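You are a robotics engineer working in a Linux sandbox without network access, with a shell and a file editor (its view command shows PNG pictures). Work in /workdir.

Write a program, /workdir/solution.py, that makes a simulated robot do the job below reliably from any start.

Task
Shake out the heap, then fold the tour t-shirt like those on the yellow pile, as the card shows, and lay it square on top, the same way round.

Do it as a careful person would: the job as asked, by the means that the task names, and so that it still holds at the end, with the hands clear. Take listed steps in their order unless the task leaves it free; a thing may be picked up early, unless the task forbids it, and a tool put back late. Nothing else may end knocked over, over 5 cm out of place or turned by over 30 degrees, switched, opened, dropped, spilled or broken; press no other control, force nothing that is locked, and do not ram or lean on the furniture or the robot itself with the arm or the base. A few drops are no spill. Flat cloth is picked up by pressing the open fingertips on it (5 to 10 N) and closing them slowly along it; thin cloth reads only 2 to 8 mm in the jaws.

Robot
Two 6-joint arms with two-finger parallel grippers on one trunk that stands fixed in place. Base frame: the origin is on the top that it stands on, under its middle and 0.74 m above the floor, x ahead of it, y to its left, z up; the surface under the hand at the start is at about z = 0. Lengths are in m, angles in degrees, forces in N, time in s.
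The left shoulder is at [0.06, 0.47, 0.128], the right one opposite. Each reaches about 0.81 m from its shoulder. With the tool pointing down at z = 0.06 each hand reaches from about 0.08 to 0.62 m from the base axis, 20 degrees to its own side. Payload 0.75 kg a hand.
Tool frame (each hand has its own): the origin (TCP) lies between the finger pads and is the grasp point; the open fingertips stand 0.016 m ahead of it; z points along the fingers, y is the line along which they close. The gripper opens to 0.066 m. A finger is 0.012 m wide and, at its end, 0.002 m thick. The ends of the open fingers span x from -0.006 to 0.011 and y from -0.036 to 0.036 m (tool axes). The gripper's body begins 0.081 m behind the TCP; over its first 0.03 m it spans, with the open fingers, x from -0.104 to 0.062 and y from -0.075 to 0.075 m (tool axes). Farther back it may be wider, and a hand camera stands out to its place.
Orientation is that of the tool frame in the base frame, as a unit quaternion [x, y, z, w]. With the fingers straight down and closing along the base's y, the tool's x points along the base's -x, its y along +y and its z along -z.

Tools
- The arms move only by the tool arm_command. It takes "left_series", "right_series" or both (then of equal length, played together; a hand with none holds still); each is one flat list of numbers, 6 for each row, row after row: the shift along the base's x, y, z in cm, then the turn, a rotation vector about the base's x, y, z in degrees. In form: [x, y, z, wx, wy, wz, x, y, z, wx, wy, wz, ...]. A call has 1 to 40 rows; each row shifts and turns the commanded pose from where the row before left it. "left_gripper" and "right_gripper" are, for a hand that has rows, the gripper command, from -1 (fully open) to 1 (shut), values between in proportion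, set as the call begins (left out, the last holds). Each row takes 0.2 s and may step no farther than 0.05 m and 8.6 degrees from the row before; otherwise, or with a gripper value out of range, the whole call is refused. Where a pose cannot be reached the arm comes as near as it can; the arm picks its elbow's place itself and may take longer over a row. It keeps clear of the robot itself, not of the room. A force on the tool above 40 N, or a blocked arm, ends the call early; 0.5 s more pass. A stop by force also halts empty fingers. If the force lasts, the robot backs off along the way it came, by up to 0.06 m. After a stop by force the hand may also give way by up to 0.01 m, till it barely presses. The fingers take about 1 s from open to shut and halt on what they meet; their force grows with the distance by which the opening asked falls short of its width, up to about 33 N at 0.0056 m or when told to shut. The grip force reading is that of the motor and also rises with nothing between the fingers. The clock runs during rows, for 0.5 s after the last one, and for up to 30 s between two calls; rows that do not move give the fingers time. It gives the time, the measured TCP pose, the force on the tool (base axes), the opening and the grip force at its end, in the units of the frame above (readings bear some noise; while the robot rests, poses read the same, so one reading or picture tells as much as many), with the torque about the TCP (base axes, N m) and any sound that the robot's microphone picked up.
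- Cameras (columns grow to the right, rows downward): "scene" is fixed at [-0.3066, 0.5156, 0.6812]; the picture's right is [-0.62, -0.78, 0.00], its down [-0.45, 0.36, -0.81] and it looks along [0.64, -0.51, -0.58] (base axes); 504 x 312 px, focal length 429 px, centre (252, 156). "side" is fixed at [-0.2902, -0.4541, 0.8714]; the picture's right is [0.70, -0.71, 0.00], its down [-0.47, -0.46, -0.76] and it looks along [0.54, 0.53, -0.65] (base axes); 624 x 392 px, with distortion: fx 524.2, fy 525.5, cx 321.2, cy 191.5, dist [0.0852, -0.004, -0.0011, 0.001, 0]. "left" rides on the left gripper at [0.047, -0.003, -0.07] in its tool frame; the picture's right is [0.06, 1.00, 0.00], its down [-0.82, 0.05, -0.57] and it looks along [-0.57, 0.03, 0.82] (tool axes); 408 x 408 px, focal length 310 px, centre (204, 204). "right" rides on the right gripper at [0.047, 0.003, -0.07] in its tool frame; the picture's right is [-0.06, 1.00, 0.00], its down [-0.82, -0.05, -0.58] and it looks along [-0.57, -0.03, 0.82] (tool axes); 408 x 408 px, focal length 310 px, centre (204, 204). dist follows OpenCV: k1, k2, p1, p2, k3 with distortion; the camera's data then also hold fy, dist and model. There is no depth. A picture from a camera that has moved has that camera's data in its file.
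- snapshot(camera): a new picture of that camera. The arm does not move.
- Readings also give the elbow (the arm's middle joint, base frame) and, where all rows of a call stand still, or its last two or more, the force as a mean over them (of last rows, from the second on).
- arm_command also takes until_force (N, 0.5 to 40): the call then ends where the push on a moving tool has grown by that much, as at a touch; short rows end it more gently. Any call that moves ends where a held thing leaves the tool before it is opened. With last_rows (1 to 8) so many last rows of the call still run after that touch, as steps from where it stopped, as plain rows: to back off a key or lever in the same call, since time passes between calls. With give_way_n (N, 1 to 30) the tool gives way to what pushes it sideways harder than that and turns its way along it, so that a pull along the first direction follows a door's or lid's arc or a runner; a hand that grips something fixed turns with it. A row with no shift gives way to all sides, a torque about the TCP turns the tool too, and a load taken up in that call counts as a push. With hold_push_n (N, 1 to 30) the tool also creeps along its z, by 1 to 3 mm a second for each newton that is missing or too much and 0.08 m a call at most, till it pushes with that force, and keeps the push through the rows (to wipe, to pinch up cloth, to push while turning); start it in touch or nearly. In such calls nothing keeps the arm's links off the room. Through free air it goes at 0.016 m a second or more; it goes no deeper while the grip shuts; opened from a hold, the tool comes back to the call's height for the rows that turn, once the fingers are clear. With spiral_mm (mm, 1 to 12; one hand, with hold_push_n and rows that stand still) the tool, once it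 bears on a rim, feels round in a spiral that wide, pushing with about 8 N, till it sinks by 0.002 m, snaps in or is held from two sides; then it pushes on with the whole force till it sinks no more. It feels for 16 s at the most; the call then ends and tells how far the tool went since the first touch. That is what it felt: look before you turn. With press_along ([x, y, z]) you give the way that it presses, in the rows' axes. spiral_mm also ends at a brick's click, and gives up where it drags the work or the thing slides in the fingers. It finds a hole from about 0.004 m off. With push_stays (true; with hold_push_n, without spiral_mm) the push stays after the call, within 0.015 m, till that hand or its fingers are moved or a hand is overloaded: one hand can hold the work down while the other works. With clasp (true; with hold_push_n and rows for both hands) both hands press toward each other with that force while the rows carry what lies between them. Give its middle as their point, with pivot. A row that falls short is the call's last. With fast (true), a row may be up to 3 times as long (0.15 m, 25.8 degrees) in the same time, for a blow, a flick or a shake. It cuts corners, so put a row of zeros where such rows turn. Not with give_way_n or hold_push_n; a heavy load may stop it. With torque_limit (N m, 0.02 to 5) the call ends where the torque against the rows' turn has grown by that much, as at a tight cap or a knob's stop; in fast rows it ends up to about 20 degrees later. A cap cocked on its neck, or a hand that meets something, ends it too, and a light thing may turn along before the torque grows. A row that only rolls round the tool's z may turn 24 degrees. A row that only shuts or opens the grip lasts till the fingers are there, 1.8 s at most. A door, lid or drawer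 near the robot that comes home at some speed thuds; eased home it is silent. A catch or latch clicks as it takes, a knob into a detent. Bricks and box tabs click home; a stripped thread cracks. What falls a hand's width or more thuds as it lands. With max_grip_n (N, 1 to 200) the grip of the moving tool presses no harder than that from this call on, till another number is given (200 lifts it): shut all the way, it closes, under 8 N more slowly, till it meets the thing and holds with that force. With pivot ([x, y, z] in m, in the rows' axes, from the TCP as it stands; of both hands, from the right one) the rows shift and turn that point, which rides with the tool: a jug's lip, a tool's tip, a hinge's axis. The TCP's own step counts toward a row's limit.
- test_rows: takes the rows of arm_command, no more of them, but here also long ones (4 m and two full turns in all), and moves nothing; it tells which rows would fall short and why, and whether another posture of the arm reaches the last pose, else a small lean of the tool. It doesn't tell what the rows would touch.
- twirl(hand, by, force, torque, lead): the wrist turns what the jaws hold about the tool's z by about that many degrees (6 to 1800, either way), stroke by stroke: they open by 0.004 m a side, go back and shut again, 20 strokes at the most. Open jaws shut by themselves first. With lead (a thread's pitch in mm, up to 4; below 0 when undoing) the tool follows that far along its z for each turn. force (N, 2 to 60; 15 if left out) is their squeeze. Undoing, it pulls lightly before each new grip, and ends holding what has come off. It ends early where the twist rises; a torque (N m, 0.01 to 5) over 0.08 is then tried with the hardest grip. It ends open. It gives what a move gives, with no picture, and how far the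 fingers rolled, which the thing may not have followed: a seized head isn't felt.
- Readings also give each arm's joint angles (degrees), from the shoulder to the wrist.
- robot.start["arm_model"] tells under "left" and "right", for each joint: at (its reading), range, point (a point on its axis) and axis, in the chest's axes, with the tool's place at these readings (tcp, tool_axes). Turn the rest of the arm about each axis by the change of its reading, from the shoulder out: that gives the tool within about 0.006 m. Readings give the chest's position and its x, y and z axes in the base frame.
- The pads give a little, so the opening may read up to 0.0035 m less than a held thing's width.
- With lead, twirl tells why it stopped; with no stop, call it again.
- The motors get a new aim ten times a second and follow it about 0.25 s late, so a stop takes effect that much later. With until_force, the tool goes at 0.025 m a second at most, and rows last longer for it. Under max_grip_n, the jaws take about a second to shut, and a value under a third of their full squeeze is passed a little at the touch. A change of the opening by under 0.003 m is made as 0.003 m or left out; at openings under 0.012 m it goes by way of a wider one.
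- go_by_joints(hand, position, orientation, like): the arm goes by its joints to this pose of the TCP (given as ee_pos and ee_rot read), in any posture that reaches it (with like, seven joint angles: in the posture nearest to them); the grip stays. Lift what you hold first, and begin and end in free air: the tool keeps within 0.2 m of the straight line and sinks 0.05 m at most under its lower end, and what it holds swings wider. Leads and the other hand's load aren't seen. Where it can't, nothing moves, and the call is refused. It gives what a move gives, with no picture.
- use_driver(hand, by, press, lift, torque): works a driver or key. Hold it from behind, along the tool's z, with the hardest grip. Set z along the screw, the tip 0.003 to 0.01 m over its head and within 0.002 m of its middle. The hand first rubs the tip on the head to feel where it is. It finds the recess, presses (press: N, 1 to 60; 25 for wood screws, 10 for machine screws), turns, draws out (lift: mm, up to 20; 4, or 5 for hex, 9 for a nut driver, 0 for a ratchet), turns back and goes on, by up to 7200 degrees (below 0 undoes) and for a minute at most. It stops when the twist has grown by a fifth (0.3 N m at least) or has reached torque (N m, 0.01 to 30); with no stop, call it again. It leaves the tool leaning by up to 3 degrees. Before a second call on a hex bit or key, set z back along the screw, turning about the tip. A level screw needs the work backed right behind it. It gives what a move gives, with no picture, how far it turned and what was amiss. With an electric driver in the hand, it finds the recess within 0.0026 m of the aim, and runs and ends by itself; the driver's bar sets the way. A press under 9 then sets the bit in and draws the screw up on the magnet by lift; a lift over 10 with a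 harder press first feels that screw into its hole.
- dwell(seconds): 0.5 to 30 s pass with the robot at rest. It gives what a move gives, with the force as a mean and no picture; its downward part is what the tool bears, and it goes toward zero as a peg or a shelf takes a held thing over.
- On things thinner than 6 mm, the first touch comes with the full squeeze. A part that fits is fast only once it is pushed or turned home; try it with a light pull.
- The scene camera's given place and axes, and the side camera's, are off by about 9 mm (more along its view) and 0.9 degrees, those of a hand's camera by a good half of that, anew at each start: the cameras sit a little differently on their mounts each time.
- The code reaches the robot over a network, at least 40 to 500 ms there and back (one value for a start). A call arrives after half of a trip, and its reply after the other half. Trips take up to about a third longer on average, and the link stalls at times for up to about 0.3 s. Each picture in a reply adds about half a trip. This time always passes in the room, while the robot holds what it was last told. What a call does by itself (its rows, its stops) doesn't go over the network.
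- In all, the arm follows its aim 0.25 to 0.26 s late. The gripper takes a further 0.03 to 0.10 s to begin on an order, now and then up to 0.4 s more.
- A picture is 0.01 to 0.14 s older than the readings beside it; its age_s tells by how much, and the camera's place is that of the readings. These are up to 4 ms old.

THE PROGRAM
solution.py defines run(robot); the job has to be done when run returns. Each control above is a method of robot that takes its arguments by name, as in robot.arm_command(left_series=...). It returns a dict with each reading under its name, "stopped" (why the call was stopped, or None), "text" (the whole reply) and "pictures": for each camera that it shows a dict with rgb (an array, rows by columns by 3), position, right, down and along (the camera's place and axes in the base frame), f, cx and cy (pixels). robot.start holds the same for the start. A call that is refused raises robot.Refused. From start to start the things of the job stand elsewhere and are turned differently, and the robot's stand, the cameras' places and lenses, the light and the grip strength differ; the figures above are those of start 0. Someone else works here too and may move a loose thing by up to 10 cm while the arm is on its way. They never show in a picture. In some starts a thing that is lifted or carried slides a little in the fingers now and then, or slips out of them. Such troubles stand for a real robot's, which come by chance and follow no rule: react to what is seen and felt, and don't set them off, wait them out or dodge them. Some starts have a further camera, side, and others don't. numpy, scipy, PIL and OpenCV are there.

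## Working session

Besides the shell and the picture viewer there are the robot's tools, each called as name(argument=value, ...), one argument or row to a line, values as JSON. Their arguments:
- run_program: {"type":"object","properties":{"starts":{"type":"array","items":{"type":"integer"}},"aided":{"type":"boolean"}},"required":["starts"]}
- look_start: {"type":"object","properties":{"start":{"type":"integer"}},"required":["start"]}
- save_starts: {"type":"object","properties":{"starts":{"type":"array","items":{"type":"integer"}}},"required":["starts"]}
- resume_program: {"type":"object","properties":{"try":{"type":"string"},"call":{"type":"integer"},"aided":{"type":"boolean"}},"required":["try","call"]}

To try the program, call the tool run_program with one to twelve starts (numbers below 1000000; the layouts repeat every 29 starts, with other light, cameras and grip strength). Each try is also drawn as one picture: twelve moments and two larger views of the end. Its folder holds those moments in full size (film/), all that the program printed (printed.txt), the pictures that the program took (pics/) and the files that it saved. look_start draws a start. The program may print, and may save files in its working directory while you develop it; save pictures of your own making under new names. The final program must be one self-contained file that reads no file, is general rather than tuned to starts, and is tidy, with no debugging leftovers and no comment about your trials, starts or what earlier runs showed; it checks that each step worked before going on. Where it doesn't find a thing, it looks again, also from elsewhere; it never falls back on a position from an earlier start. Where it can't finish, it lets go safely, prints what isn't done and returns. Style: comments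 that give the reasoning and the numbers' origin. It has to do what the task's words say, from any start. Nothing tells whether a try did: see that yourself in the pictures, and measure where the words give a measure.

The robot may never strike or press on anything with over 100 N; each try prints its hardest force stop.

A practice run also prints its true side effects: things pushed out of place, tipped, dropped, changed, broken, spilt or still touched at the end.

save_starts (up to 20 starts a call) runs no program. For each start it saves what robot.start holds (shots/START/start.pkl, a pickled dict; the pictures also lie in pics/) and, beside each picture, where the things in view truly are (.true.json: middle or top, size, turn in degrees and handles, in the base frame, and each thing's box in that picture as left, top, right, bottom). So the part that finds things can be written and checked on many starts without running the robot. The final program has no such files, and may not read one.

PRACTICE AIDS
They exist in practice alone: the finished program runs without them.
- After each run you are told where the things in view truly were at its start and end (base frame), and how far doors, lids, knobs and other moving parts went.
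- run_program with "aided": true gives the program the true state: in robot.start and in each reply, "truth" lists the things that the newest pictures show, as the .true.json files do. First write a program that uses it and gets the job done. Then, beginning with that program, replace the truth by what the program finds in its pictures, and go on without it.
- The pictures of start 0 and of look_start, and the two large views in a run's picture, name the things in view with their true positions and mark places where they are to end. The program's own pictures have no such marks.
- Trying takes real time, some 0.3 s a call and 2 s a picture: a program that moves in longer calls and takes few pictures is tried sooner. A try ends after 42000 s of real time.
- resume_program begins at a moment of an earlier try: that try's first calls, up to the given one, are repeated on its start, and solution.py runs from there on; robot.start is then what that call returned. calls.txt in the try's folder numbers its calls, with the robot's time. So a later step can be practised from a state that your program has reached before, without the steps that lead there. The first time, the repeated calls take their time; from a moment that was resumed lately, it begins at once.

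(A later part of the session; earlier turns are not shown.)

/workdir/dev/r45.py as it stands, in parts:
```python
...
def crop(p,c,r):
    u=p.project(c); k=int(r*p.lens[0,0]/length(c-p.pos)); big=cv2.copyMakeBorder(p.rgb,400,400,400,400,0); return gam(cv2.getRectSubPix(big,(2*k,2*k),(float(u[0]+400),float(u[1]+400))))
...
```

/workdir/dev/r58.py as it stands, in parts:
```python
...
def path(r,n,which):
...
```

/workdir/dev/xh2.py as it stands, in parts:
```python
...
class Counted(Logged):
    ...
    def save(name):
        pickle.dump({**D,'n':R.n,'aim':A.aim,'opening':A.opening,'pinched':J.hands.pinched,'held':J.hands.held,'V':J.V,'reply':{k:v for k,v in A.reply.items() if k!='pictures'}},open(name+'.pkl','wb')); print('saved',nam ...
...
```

View /workdir/view/seq175.png

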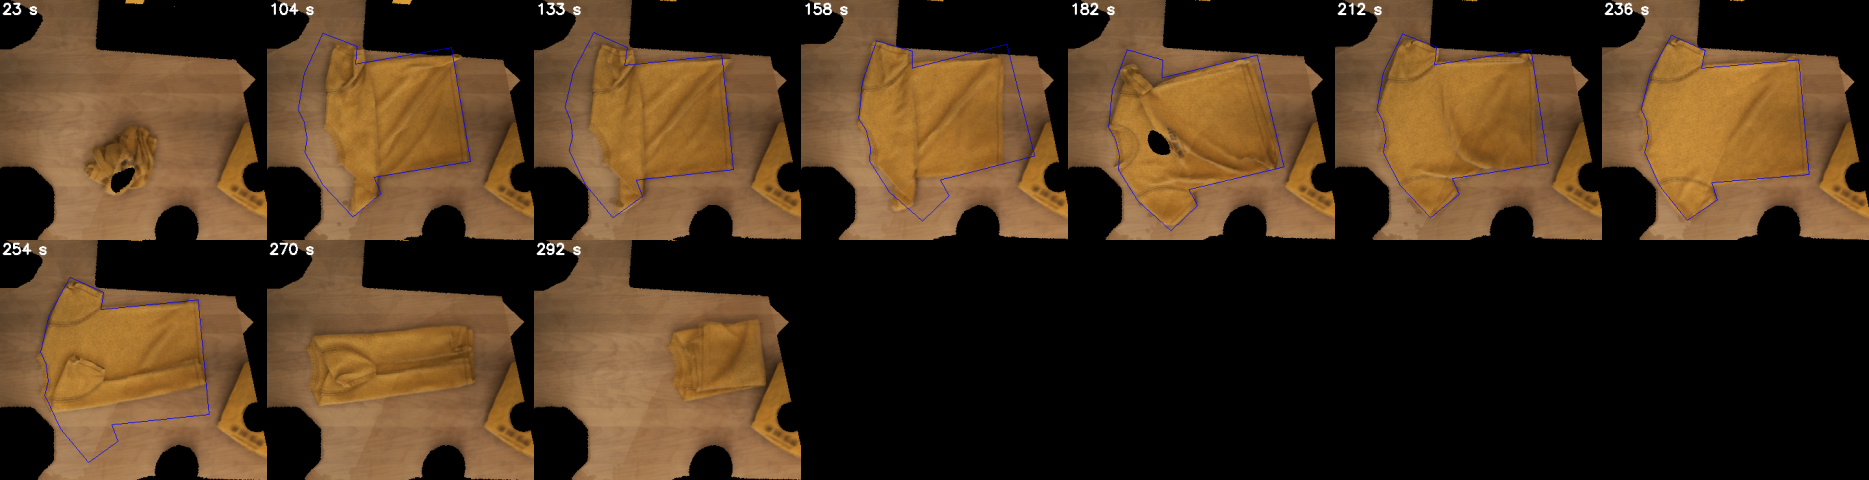

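View /workdir/view/seq182.png

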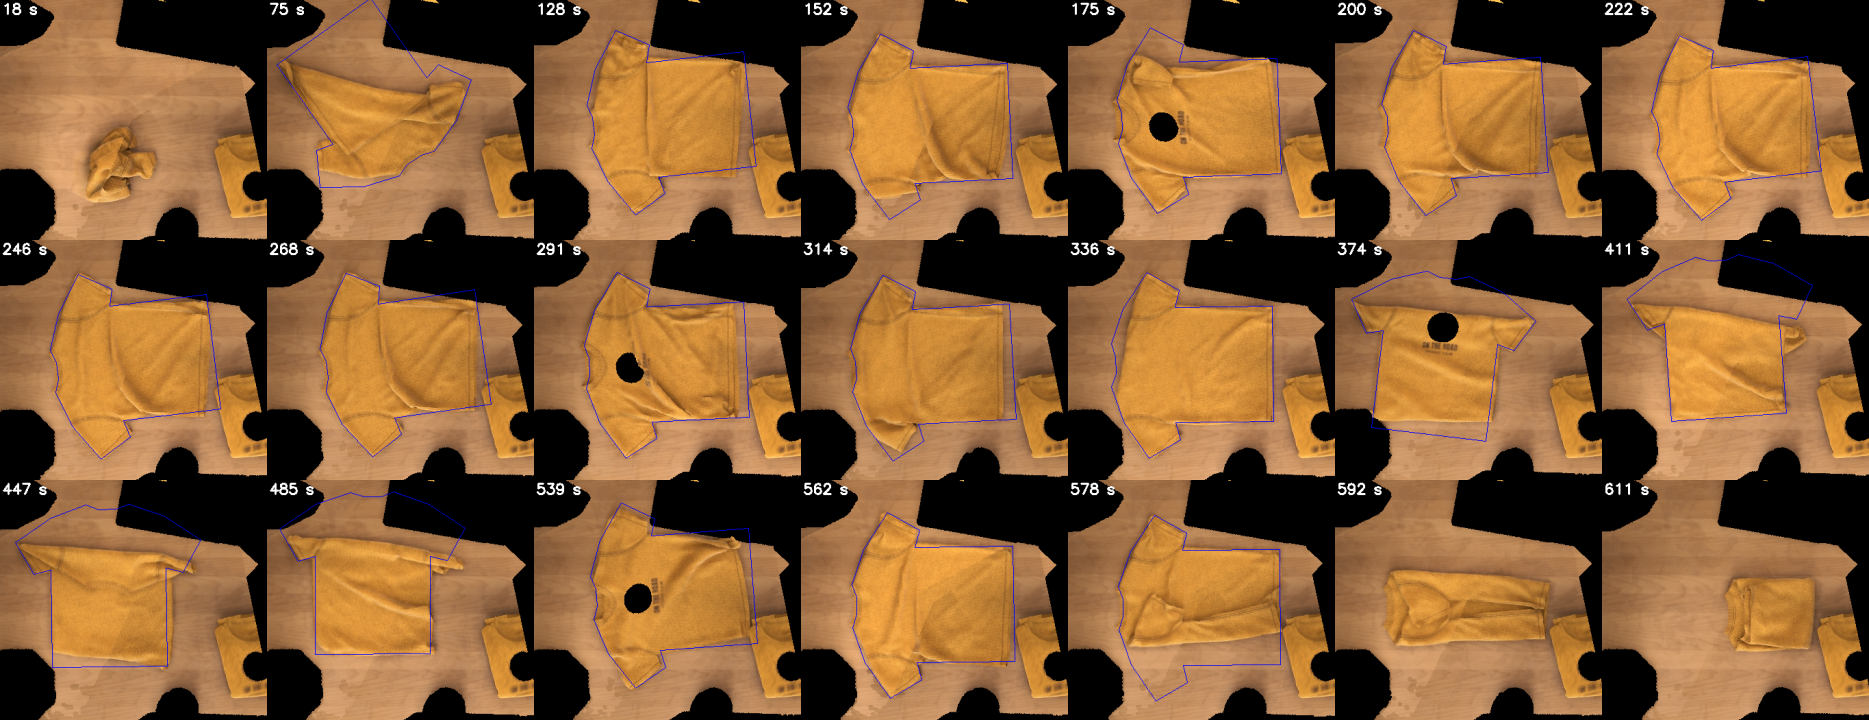

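```bash
cd /workdir/dev; python3 - <<'E'
import os,glob,time
t0=min(os.path.getmtime(f) for f in glob.glob('/workdir/runs/028_start*/solution.py'))
print(time.strftime('%H:%M',time.gmtime(t0)))
for s in range(174,186):
    d=f'/workdir/runs/028_start{s}'
    L=open(d+'/calls.txt').read().split('\n')[:-1]
    t=float(L[-1].split()[1]); w=max(os.path.getmtime(f) for f in glob.glob(d+'/pics/*'))-t0
    print(s,t,'%.0f min'%(w/60),'%.1fx'%(w/t))
E
for s in 174 176 177 179 180 181 183; do echo == $s; python3 seq.py 028 $s | cut -c1-42 | tr '\n' '|'; echo; done; sed -n 1,261p ../src/60_hands.py | grep -n "def pinch" -A62
```

```text
09:23
174 228.1 -29977043 min -7885237.1x
175 325.6 -29977043 min -5524025.1x
176 193.2 -29977043 min -9309640.7x
177 273.2 -29977043 min -6583538.0x
178 459.6 -29977043 min -3913452.1x
179 211.2 -29977043 min -8516205.4x
180 284.9 -29977043 min -6313171.6x
181 214.0 -29977043 min -8404778.4x
182 651.1 -29977043 min -2762436.8x
183 321.4 -29977043 min -5596212.1x
184 805.7 -29977043 min -2232372.6x
185 431.2 -29977043 min -4171202.7x
== 174
spare 0.02118140086531639 layout [ 0.265 -|  21 open 0.16 up 0 way  92 rough inf [bod|  94 open 0.88 up 1 way  86 rough 3.39 [bo| 118 open 0.95 up 0 way  86 rough 1.01 [bo| 142 open 0.97 up 0 way  87 rough 0.83 [bo| 158 open 0.72 up 0 way  87 rough inf [bod| 174 open 0.50 up 0 way 266 rough inf [bod| 196 open 0.28 up 0 way  88 rough inf [bod|
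== 176
spare 0.04357519745826721 layout [ 0.31  -|  21 open 0.14 up 0 way 224 rough inf [bod|  98 open 0.98 up 0 way  88 rough 0.97 [bo| 114 open 0.74 up 0 way  89 rough inf [bod| 128 open 0.52 up 0 way  85 rough inf [bod| 148 open 0.28 up 0 way  30 rough inf [bod|
== 177
spare 0.041956596076488495 layout [ 0.31 -|  25 open 0.13 up 0 way  43 rough inf [bod| 103 open 0.91 up 1 way  90 rough 4.70 [bo| 132 open 0.98 up 1 way  92 rough 2.76 [bo| 162 open 1.04 up 0 way  90 rough 0.43 [bo| 180 open 0.78 up 0 way  89 rough inf [bod| 196 open 0.53 up 0 way 272 rough inf [bod| 218 open 0.30 up 0 way  86 rough inf [bod|
== 179
spare 0.012000000104308128 layout [ 0.295 |  23 open 0.14 up 0 way  45 rough inf [bod| 100 open 0.91 up 1 way  93 rough 6.31 [bo| 125 open 1.00 up 0 way  92 rough 0.71 [bo| 141 open 0.77 up 0 way  92 rough inf [bod| 157 open 0.52 up 0 way  90 rough inf [bod| 178 open 0.27 up 0 way  97 rough inf [bod|
== 180
spare 0.020112460477003435 layout [ 0.325 |  23 open 0.14 up 0 way  46 rough inf [bod| 100 open 0.80 up 1 way  88 rough 3.73 [bo| 124 open 0.95 up 0 way  94 rough 1.28 [bo| 149 open 0.98 up 0 way  94 rough 1.13 [bo| 174 open 1.00 up 0 way  94 rough 0.93 [bo| 191 open 0.77 up 0 way  93 rough inf [bod| 216 open 0.52 up 0 way 274 rough inf [bod| 246 open 0.27 up 0 way  41 rough inf [bod|
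== 181
spare 0.03478759899735451 layout [ 0.29  -|  20 open 0.14 up 0 way 225 rough inf [bod|  92 open 0.96 up 0 way  89 rough 1.56 [bo| 114 open 1.01 up 0 way  88 rough 0.58 [bo| 131 open 0.77 up 0 way  89 rough inf [bod| 146 open 0.52 up 0 way 270 rough inf [bod| 169 open 0.29 up 0 way  86 rough inf [bod|
== 183
spare 0.01639379933476448 layout [ 0.295 -|  26 open 0.15 up 0 way 225 rough inf [bod|  88 open 0.59 up 0 way 217 rough inf [bod| 129 open 0.73 up 0 way 356 rough 6.93 [bo| 193 open 0.87 up 1 way  92 rough 3.18 [bo| 219 open 0.98 up 0 way  90 rough 0.95 [bo| 237 open 0.77 up 0 way  90 rough inf [bod| 258 open 0.48 up 0 way 271 rough inf [bod| 286 open 0.27 up 0 way  27 rough inf [bod|
183:    def pinch(self, spots):
184-        arms, plan = self.arms, self.plan(spots)
185-        if plan is None:
186-            raise Trouble("the cloth is out of reach")
187-        grasps, move = plan
188-        if move.run({h: s.opening for h, s in spots.items()}):
189-            raise Missed("a hand met something on its way to the cloth")
190-        deeper = {h: self.shortfall(h, s) if s.height == 0 else 0 for h, s in spots.items()}
191-        if any(deeper.values()):
192-            arms.move().straight({h: raised(arms.pose[h], -depth) for h, depth in deeper.items()}, 1).run()
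193-        for step in zip(*(s.closing(h, grasps[h]) for h, s in spots.items())):
194-            poses, openings, seconds = zip(*step)
195-            poses = {h: raised(pose, -deeper[h]) for h, pose in zip(spots, poses)}
196-            arms.move().straight(poses, round(max(seconds) / ROW)).run(dict(zip(spots, openings)))
197-        self.pinched = dict(arms.pose)
198-        self.held = {h: (p[:3] + TIP * axes_of(h, p)[:, 2])[:2] for h, p in self.pinched.items()}
199-        if not all(map(arms.holds, spots)):
200-            raise Missed("a pinch came up empty")
201-
202-    def check(self, *hands):
203-        if self.arms.stopped or not all(map(self.arms.holds, hands)):
204-            raise Trouble(self.arms.stopped or "the cloth has slipped out")
205-
206-    def skew(self, hand, line):
207-        """By how much the closing line at the pinch was off square to a heading."""
208-        return wrap(2 * (heading(axes_of(hand, self.pinched[hand])[:, 1]) - line - 90)) / 2
209-
210-    def carrying(self, hand, xy, z, turned=0.0, lean=(0.0, 0.0)):
211-        """The pose with the fingertips at xy and z, turned by so much since the pinch.
212-
213-        lean is the way in which the fingers point, seen from above, times their angle from upright.
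214-        """
215-        first = self.pinched[hand]
216-        roll = np.clip(first[5] + bearing(hand, xy) - bearing(hand, first) - turned, -165, 165)
217-        pose = eased(hand, place(at(xy, z + TIP), *(lean @ rz(bearing(hand, xy))[:2, :2]), roll))
218-        pose[:3] += TIP * (-UP - axes_of(hand, pose)[:, 2])
219-        return pose
220-
221-    def pair(self, centre, way, span, z, tilt=0.0, leans=(0.0, 0.0), squared=1.0, least_apart=0, closing=None):
222-        """Poses for both hands, the left one lying toward way from the right one and higher by tilt.
223-
224-        The share squared of the pinches' skew is rolled out, so that the jaws lie flat on hanging cloth;
225-        or the line is given along which they are to close.
226-        """
227-        room, line = self.arms.room, heading(self.held["left"] - self.held["right"])
228-        half = np.sqrt(span**2 - tilt**2) * toward(way) / 2
229-        # The grippers are wider than a folded shirt, so close together they have to lean apart.
230-        for apart in range(least_apart, 40, 2):
231-            poses = {h: self.carrying(h, centre + k * half, z + k * tilt / 2, wrap(way - line) - squared * self.skew(h, line),
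232-                                      lean - k * apart * toward(way))
233-                     for h, k, lean in zip(HANDS, (1, -1), np.broadcast_to(leans, (2, 2)))}
234-            if closing is not None:
235-                poses = {h: rolled_onto(h, p, closing) for h, p in poses.items()}
236-            if room.between(*(room.balls(h, p) for h, p in poses.items())) > room.APART:
237-                break
238-        return poses
239-
240-    def put_down(self):
241-        """Lower what still hangs from the hands onto the middle of the table, and let it go."""
242-        arms = self.arms
243-        high = [h for h in HANDS if arms.holds(h) and arms.pose[h][2] > 0.15]
244-        if high:
245-            hand, roll = high[0], arms.pose[high[0]][5]
```

```bash
cd /workdir; python3 - <<'E'
from PIL import Image
import glob
S=[175,176,177,178,179,180,181,182,183,184,185]
W=Image.new('RGB',(4*480,3*300))
for i,s in enumerate(S):
    im=Image.open(f'runs/028_start{s}/film.png').convert('RGB').crop((0,600,640,1000)).resize((480,300))
    W.paste(im,((i%4)*480,(i//4)*300))
W.save('view/ends028.png')
E
```

```text
(no output)
```

View /workdir/view/ends028.png

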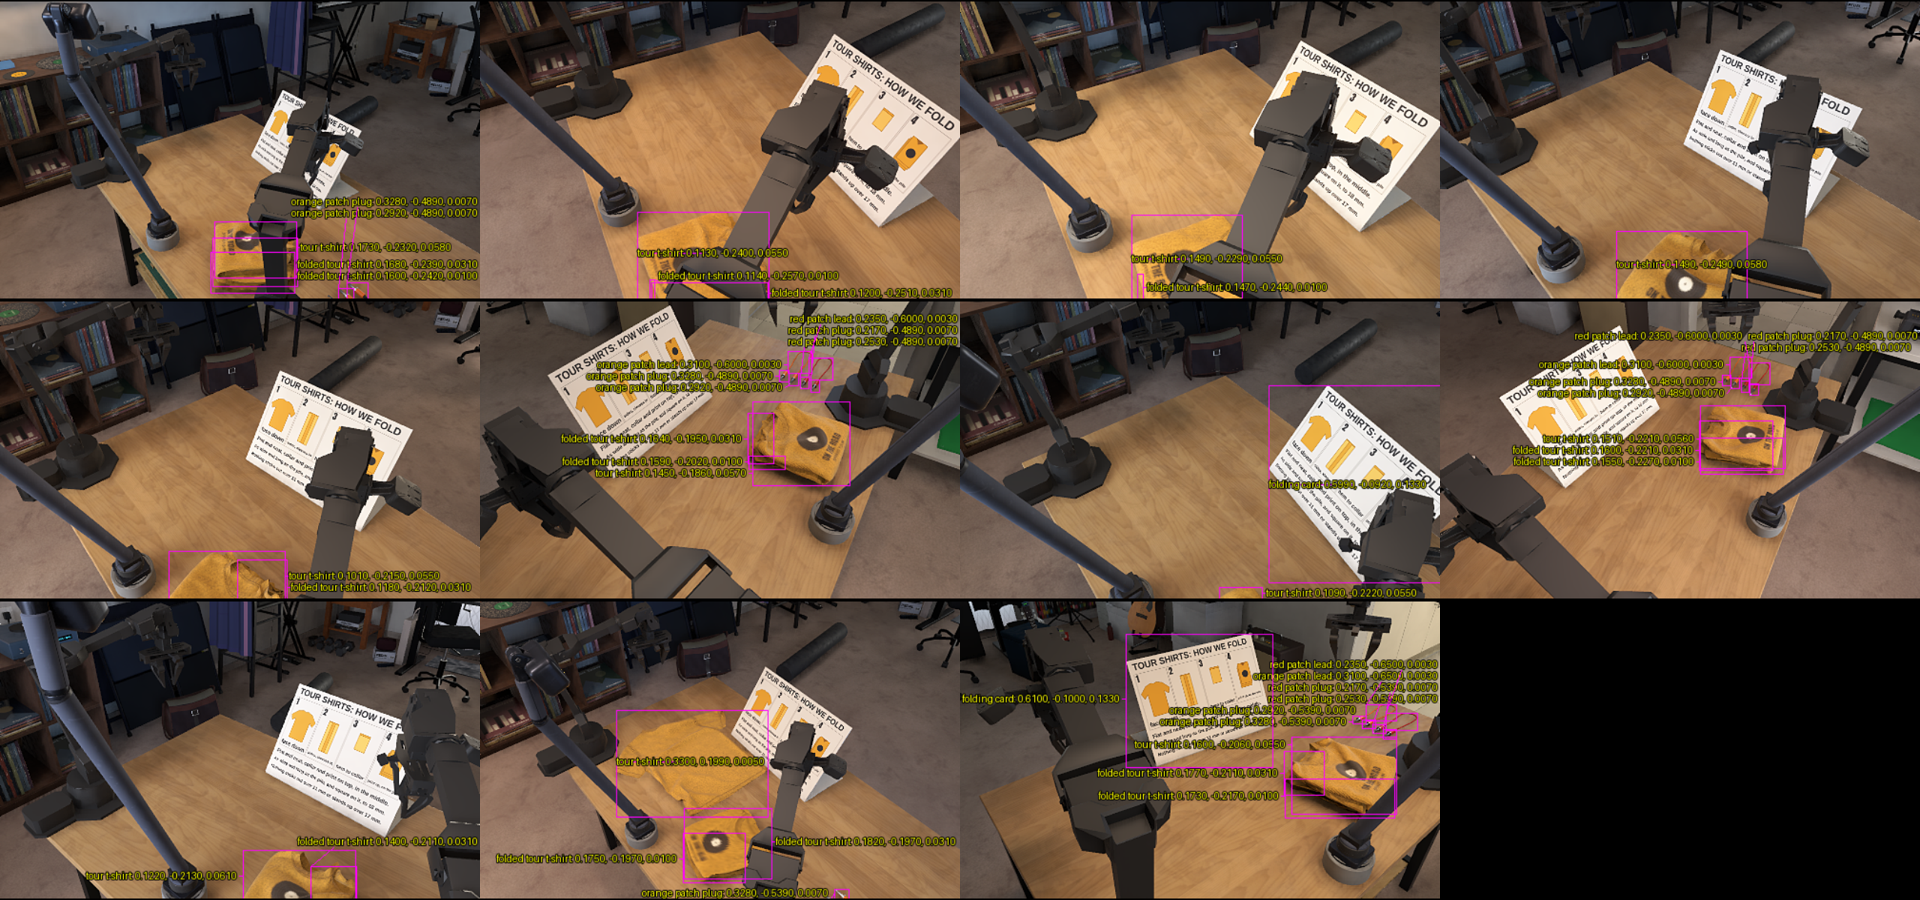

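```bash
cd /workdir; awk '$2>326 && $2<370' runs/028_start185/calls.txt | tr '\n' ';'; echo; cmp solution.py runs/028_start185/solution.py && cmp solution.py runs/027_start167/solution.py && echo same; grep -nE "open\(|pickle|truth|imwrite|imread|print\(" solution.py; grep -nEi "#.*(trial|earlier run|layout [0-9]|start [0-9]|debug)" solution.py
```

```text
171 328.7 s arm_command;172 328.7 s snapshot;173 328.8 s snapshot;174 329.4 s test_rows;175 333.4 s arm_command;176 335.4 s arm_command;177 338.0 s arm_command;178 341.2 s arm_command;179 341.3 s snapshot;180 341.4 s snapshot;181 341.8 s test_rows;182 345.8 s arm_command;183 347.8 s arm_command;184 349.5 s arm_command;185 352.8 s arm_command;186 352.9 s snapshot;187 353.0 s snapshot;188 353.4 s test_rows;189 357.5 s arm_command;190 358.2 s arm_command;191 360.2 s arm_command;192 363.0 s arm_command;193 364.8 s arm_command;194 367.6 s arm_command;195 367.7 s snapshot;196 367.8 s snapshot;197 368.2 s test_rows;
same
2043:        print(f"Not done: {job.undone} ({reason}).")
```

View /workdir/view/seq185.png

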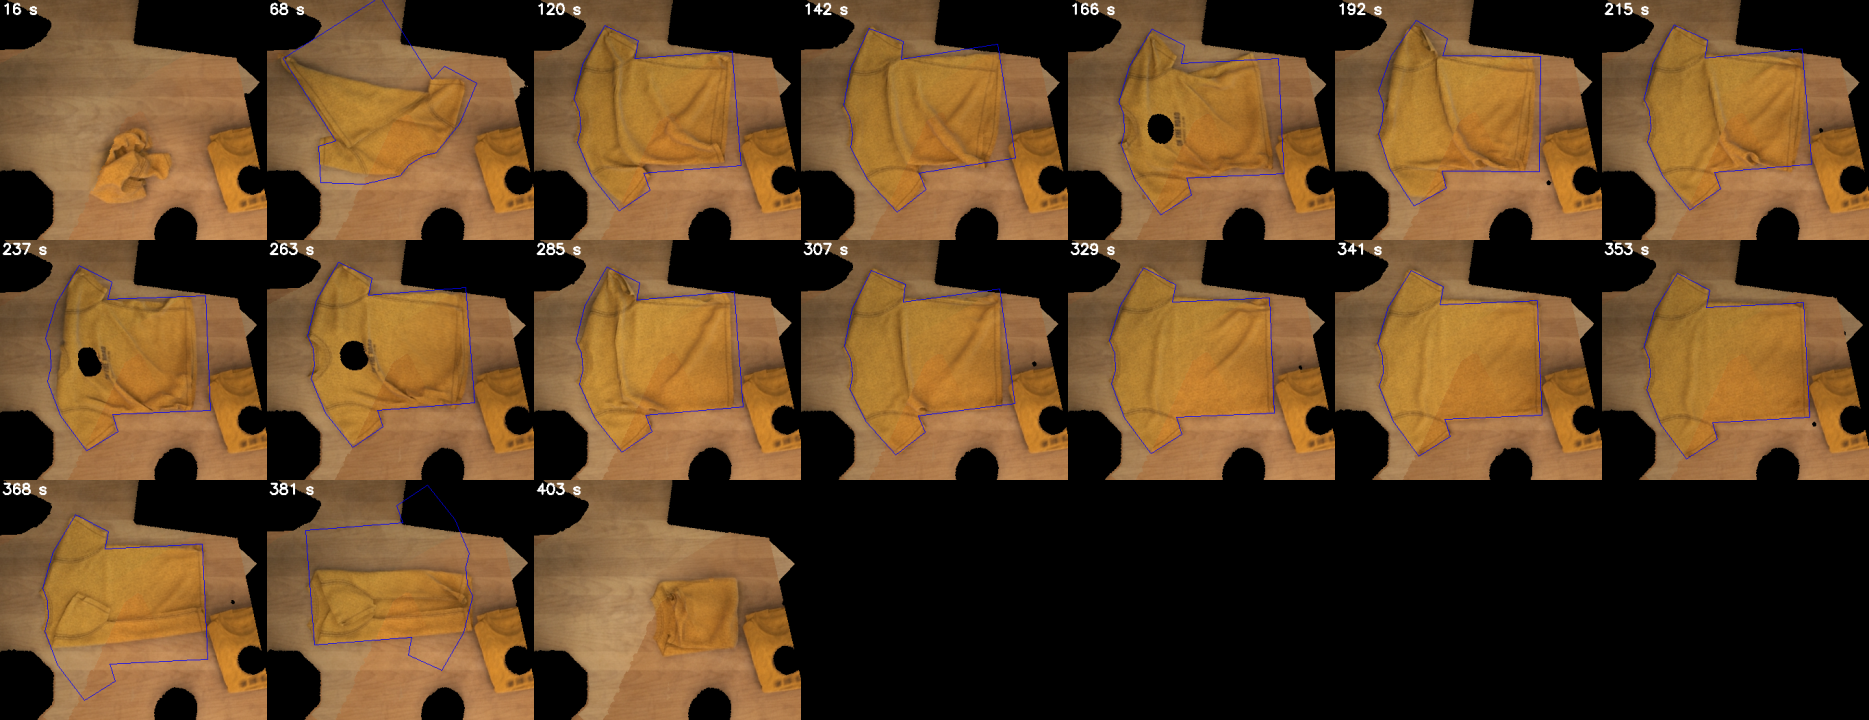

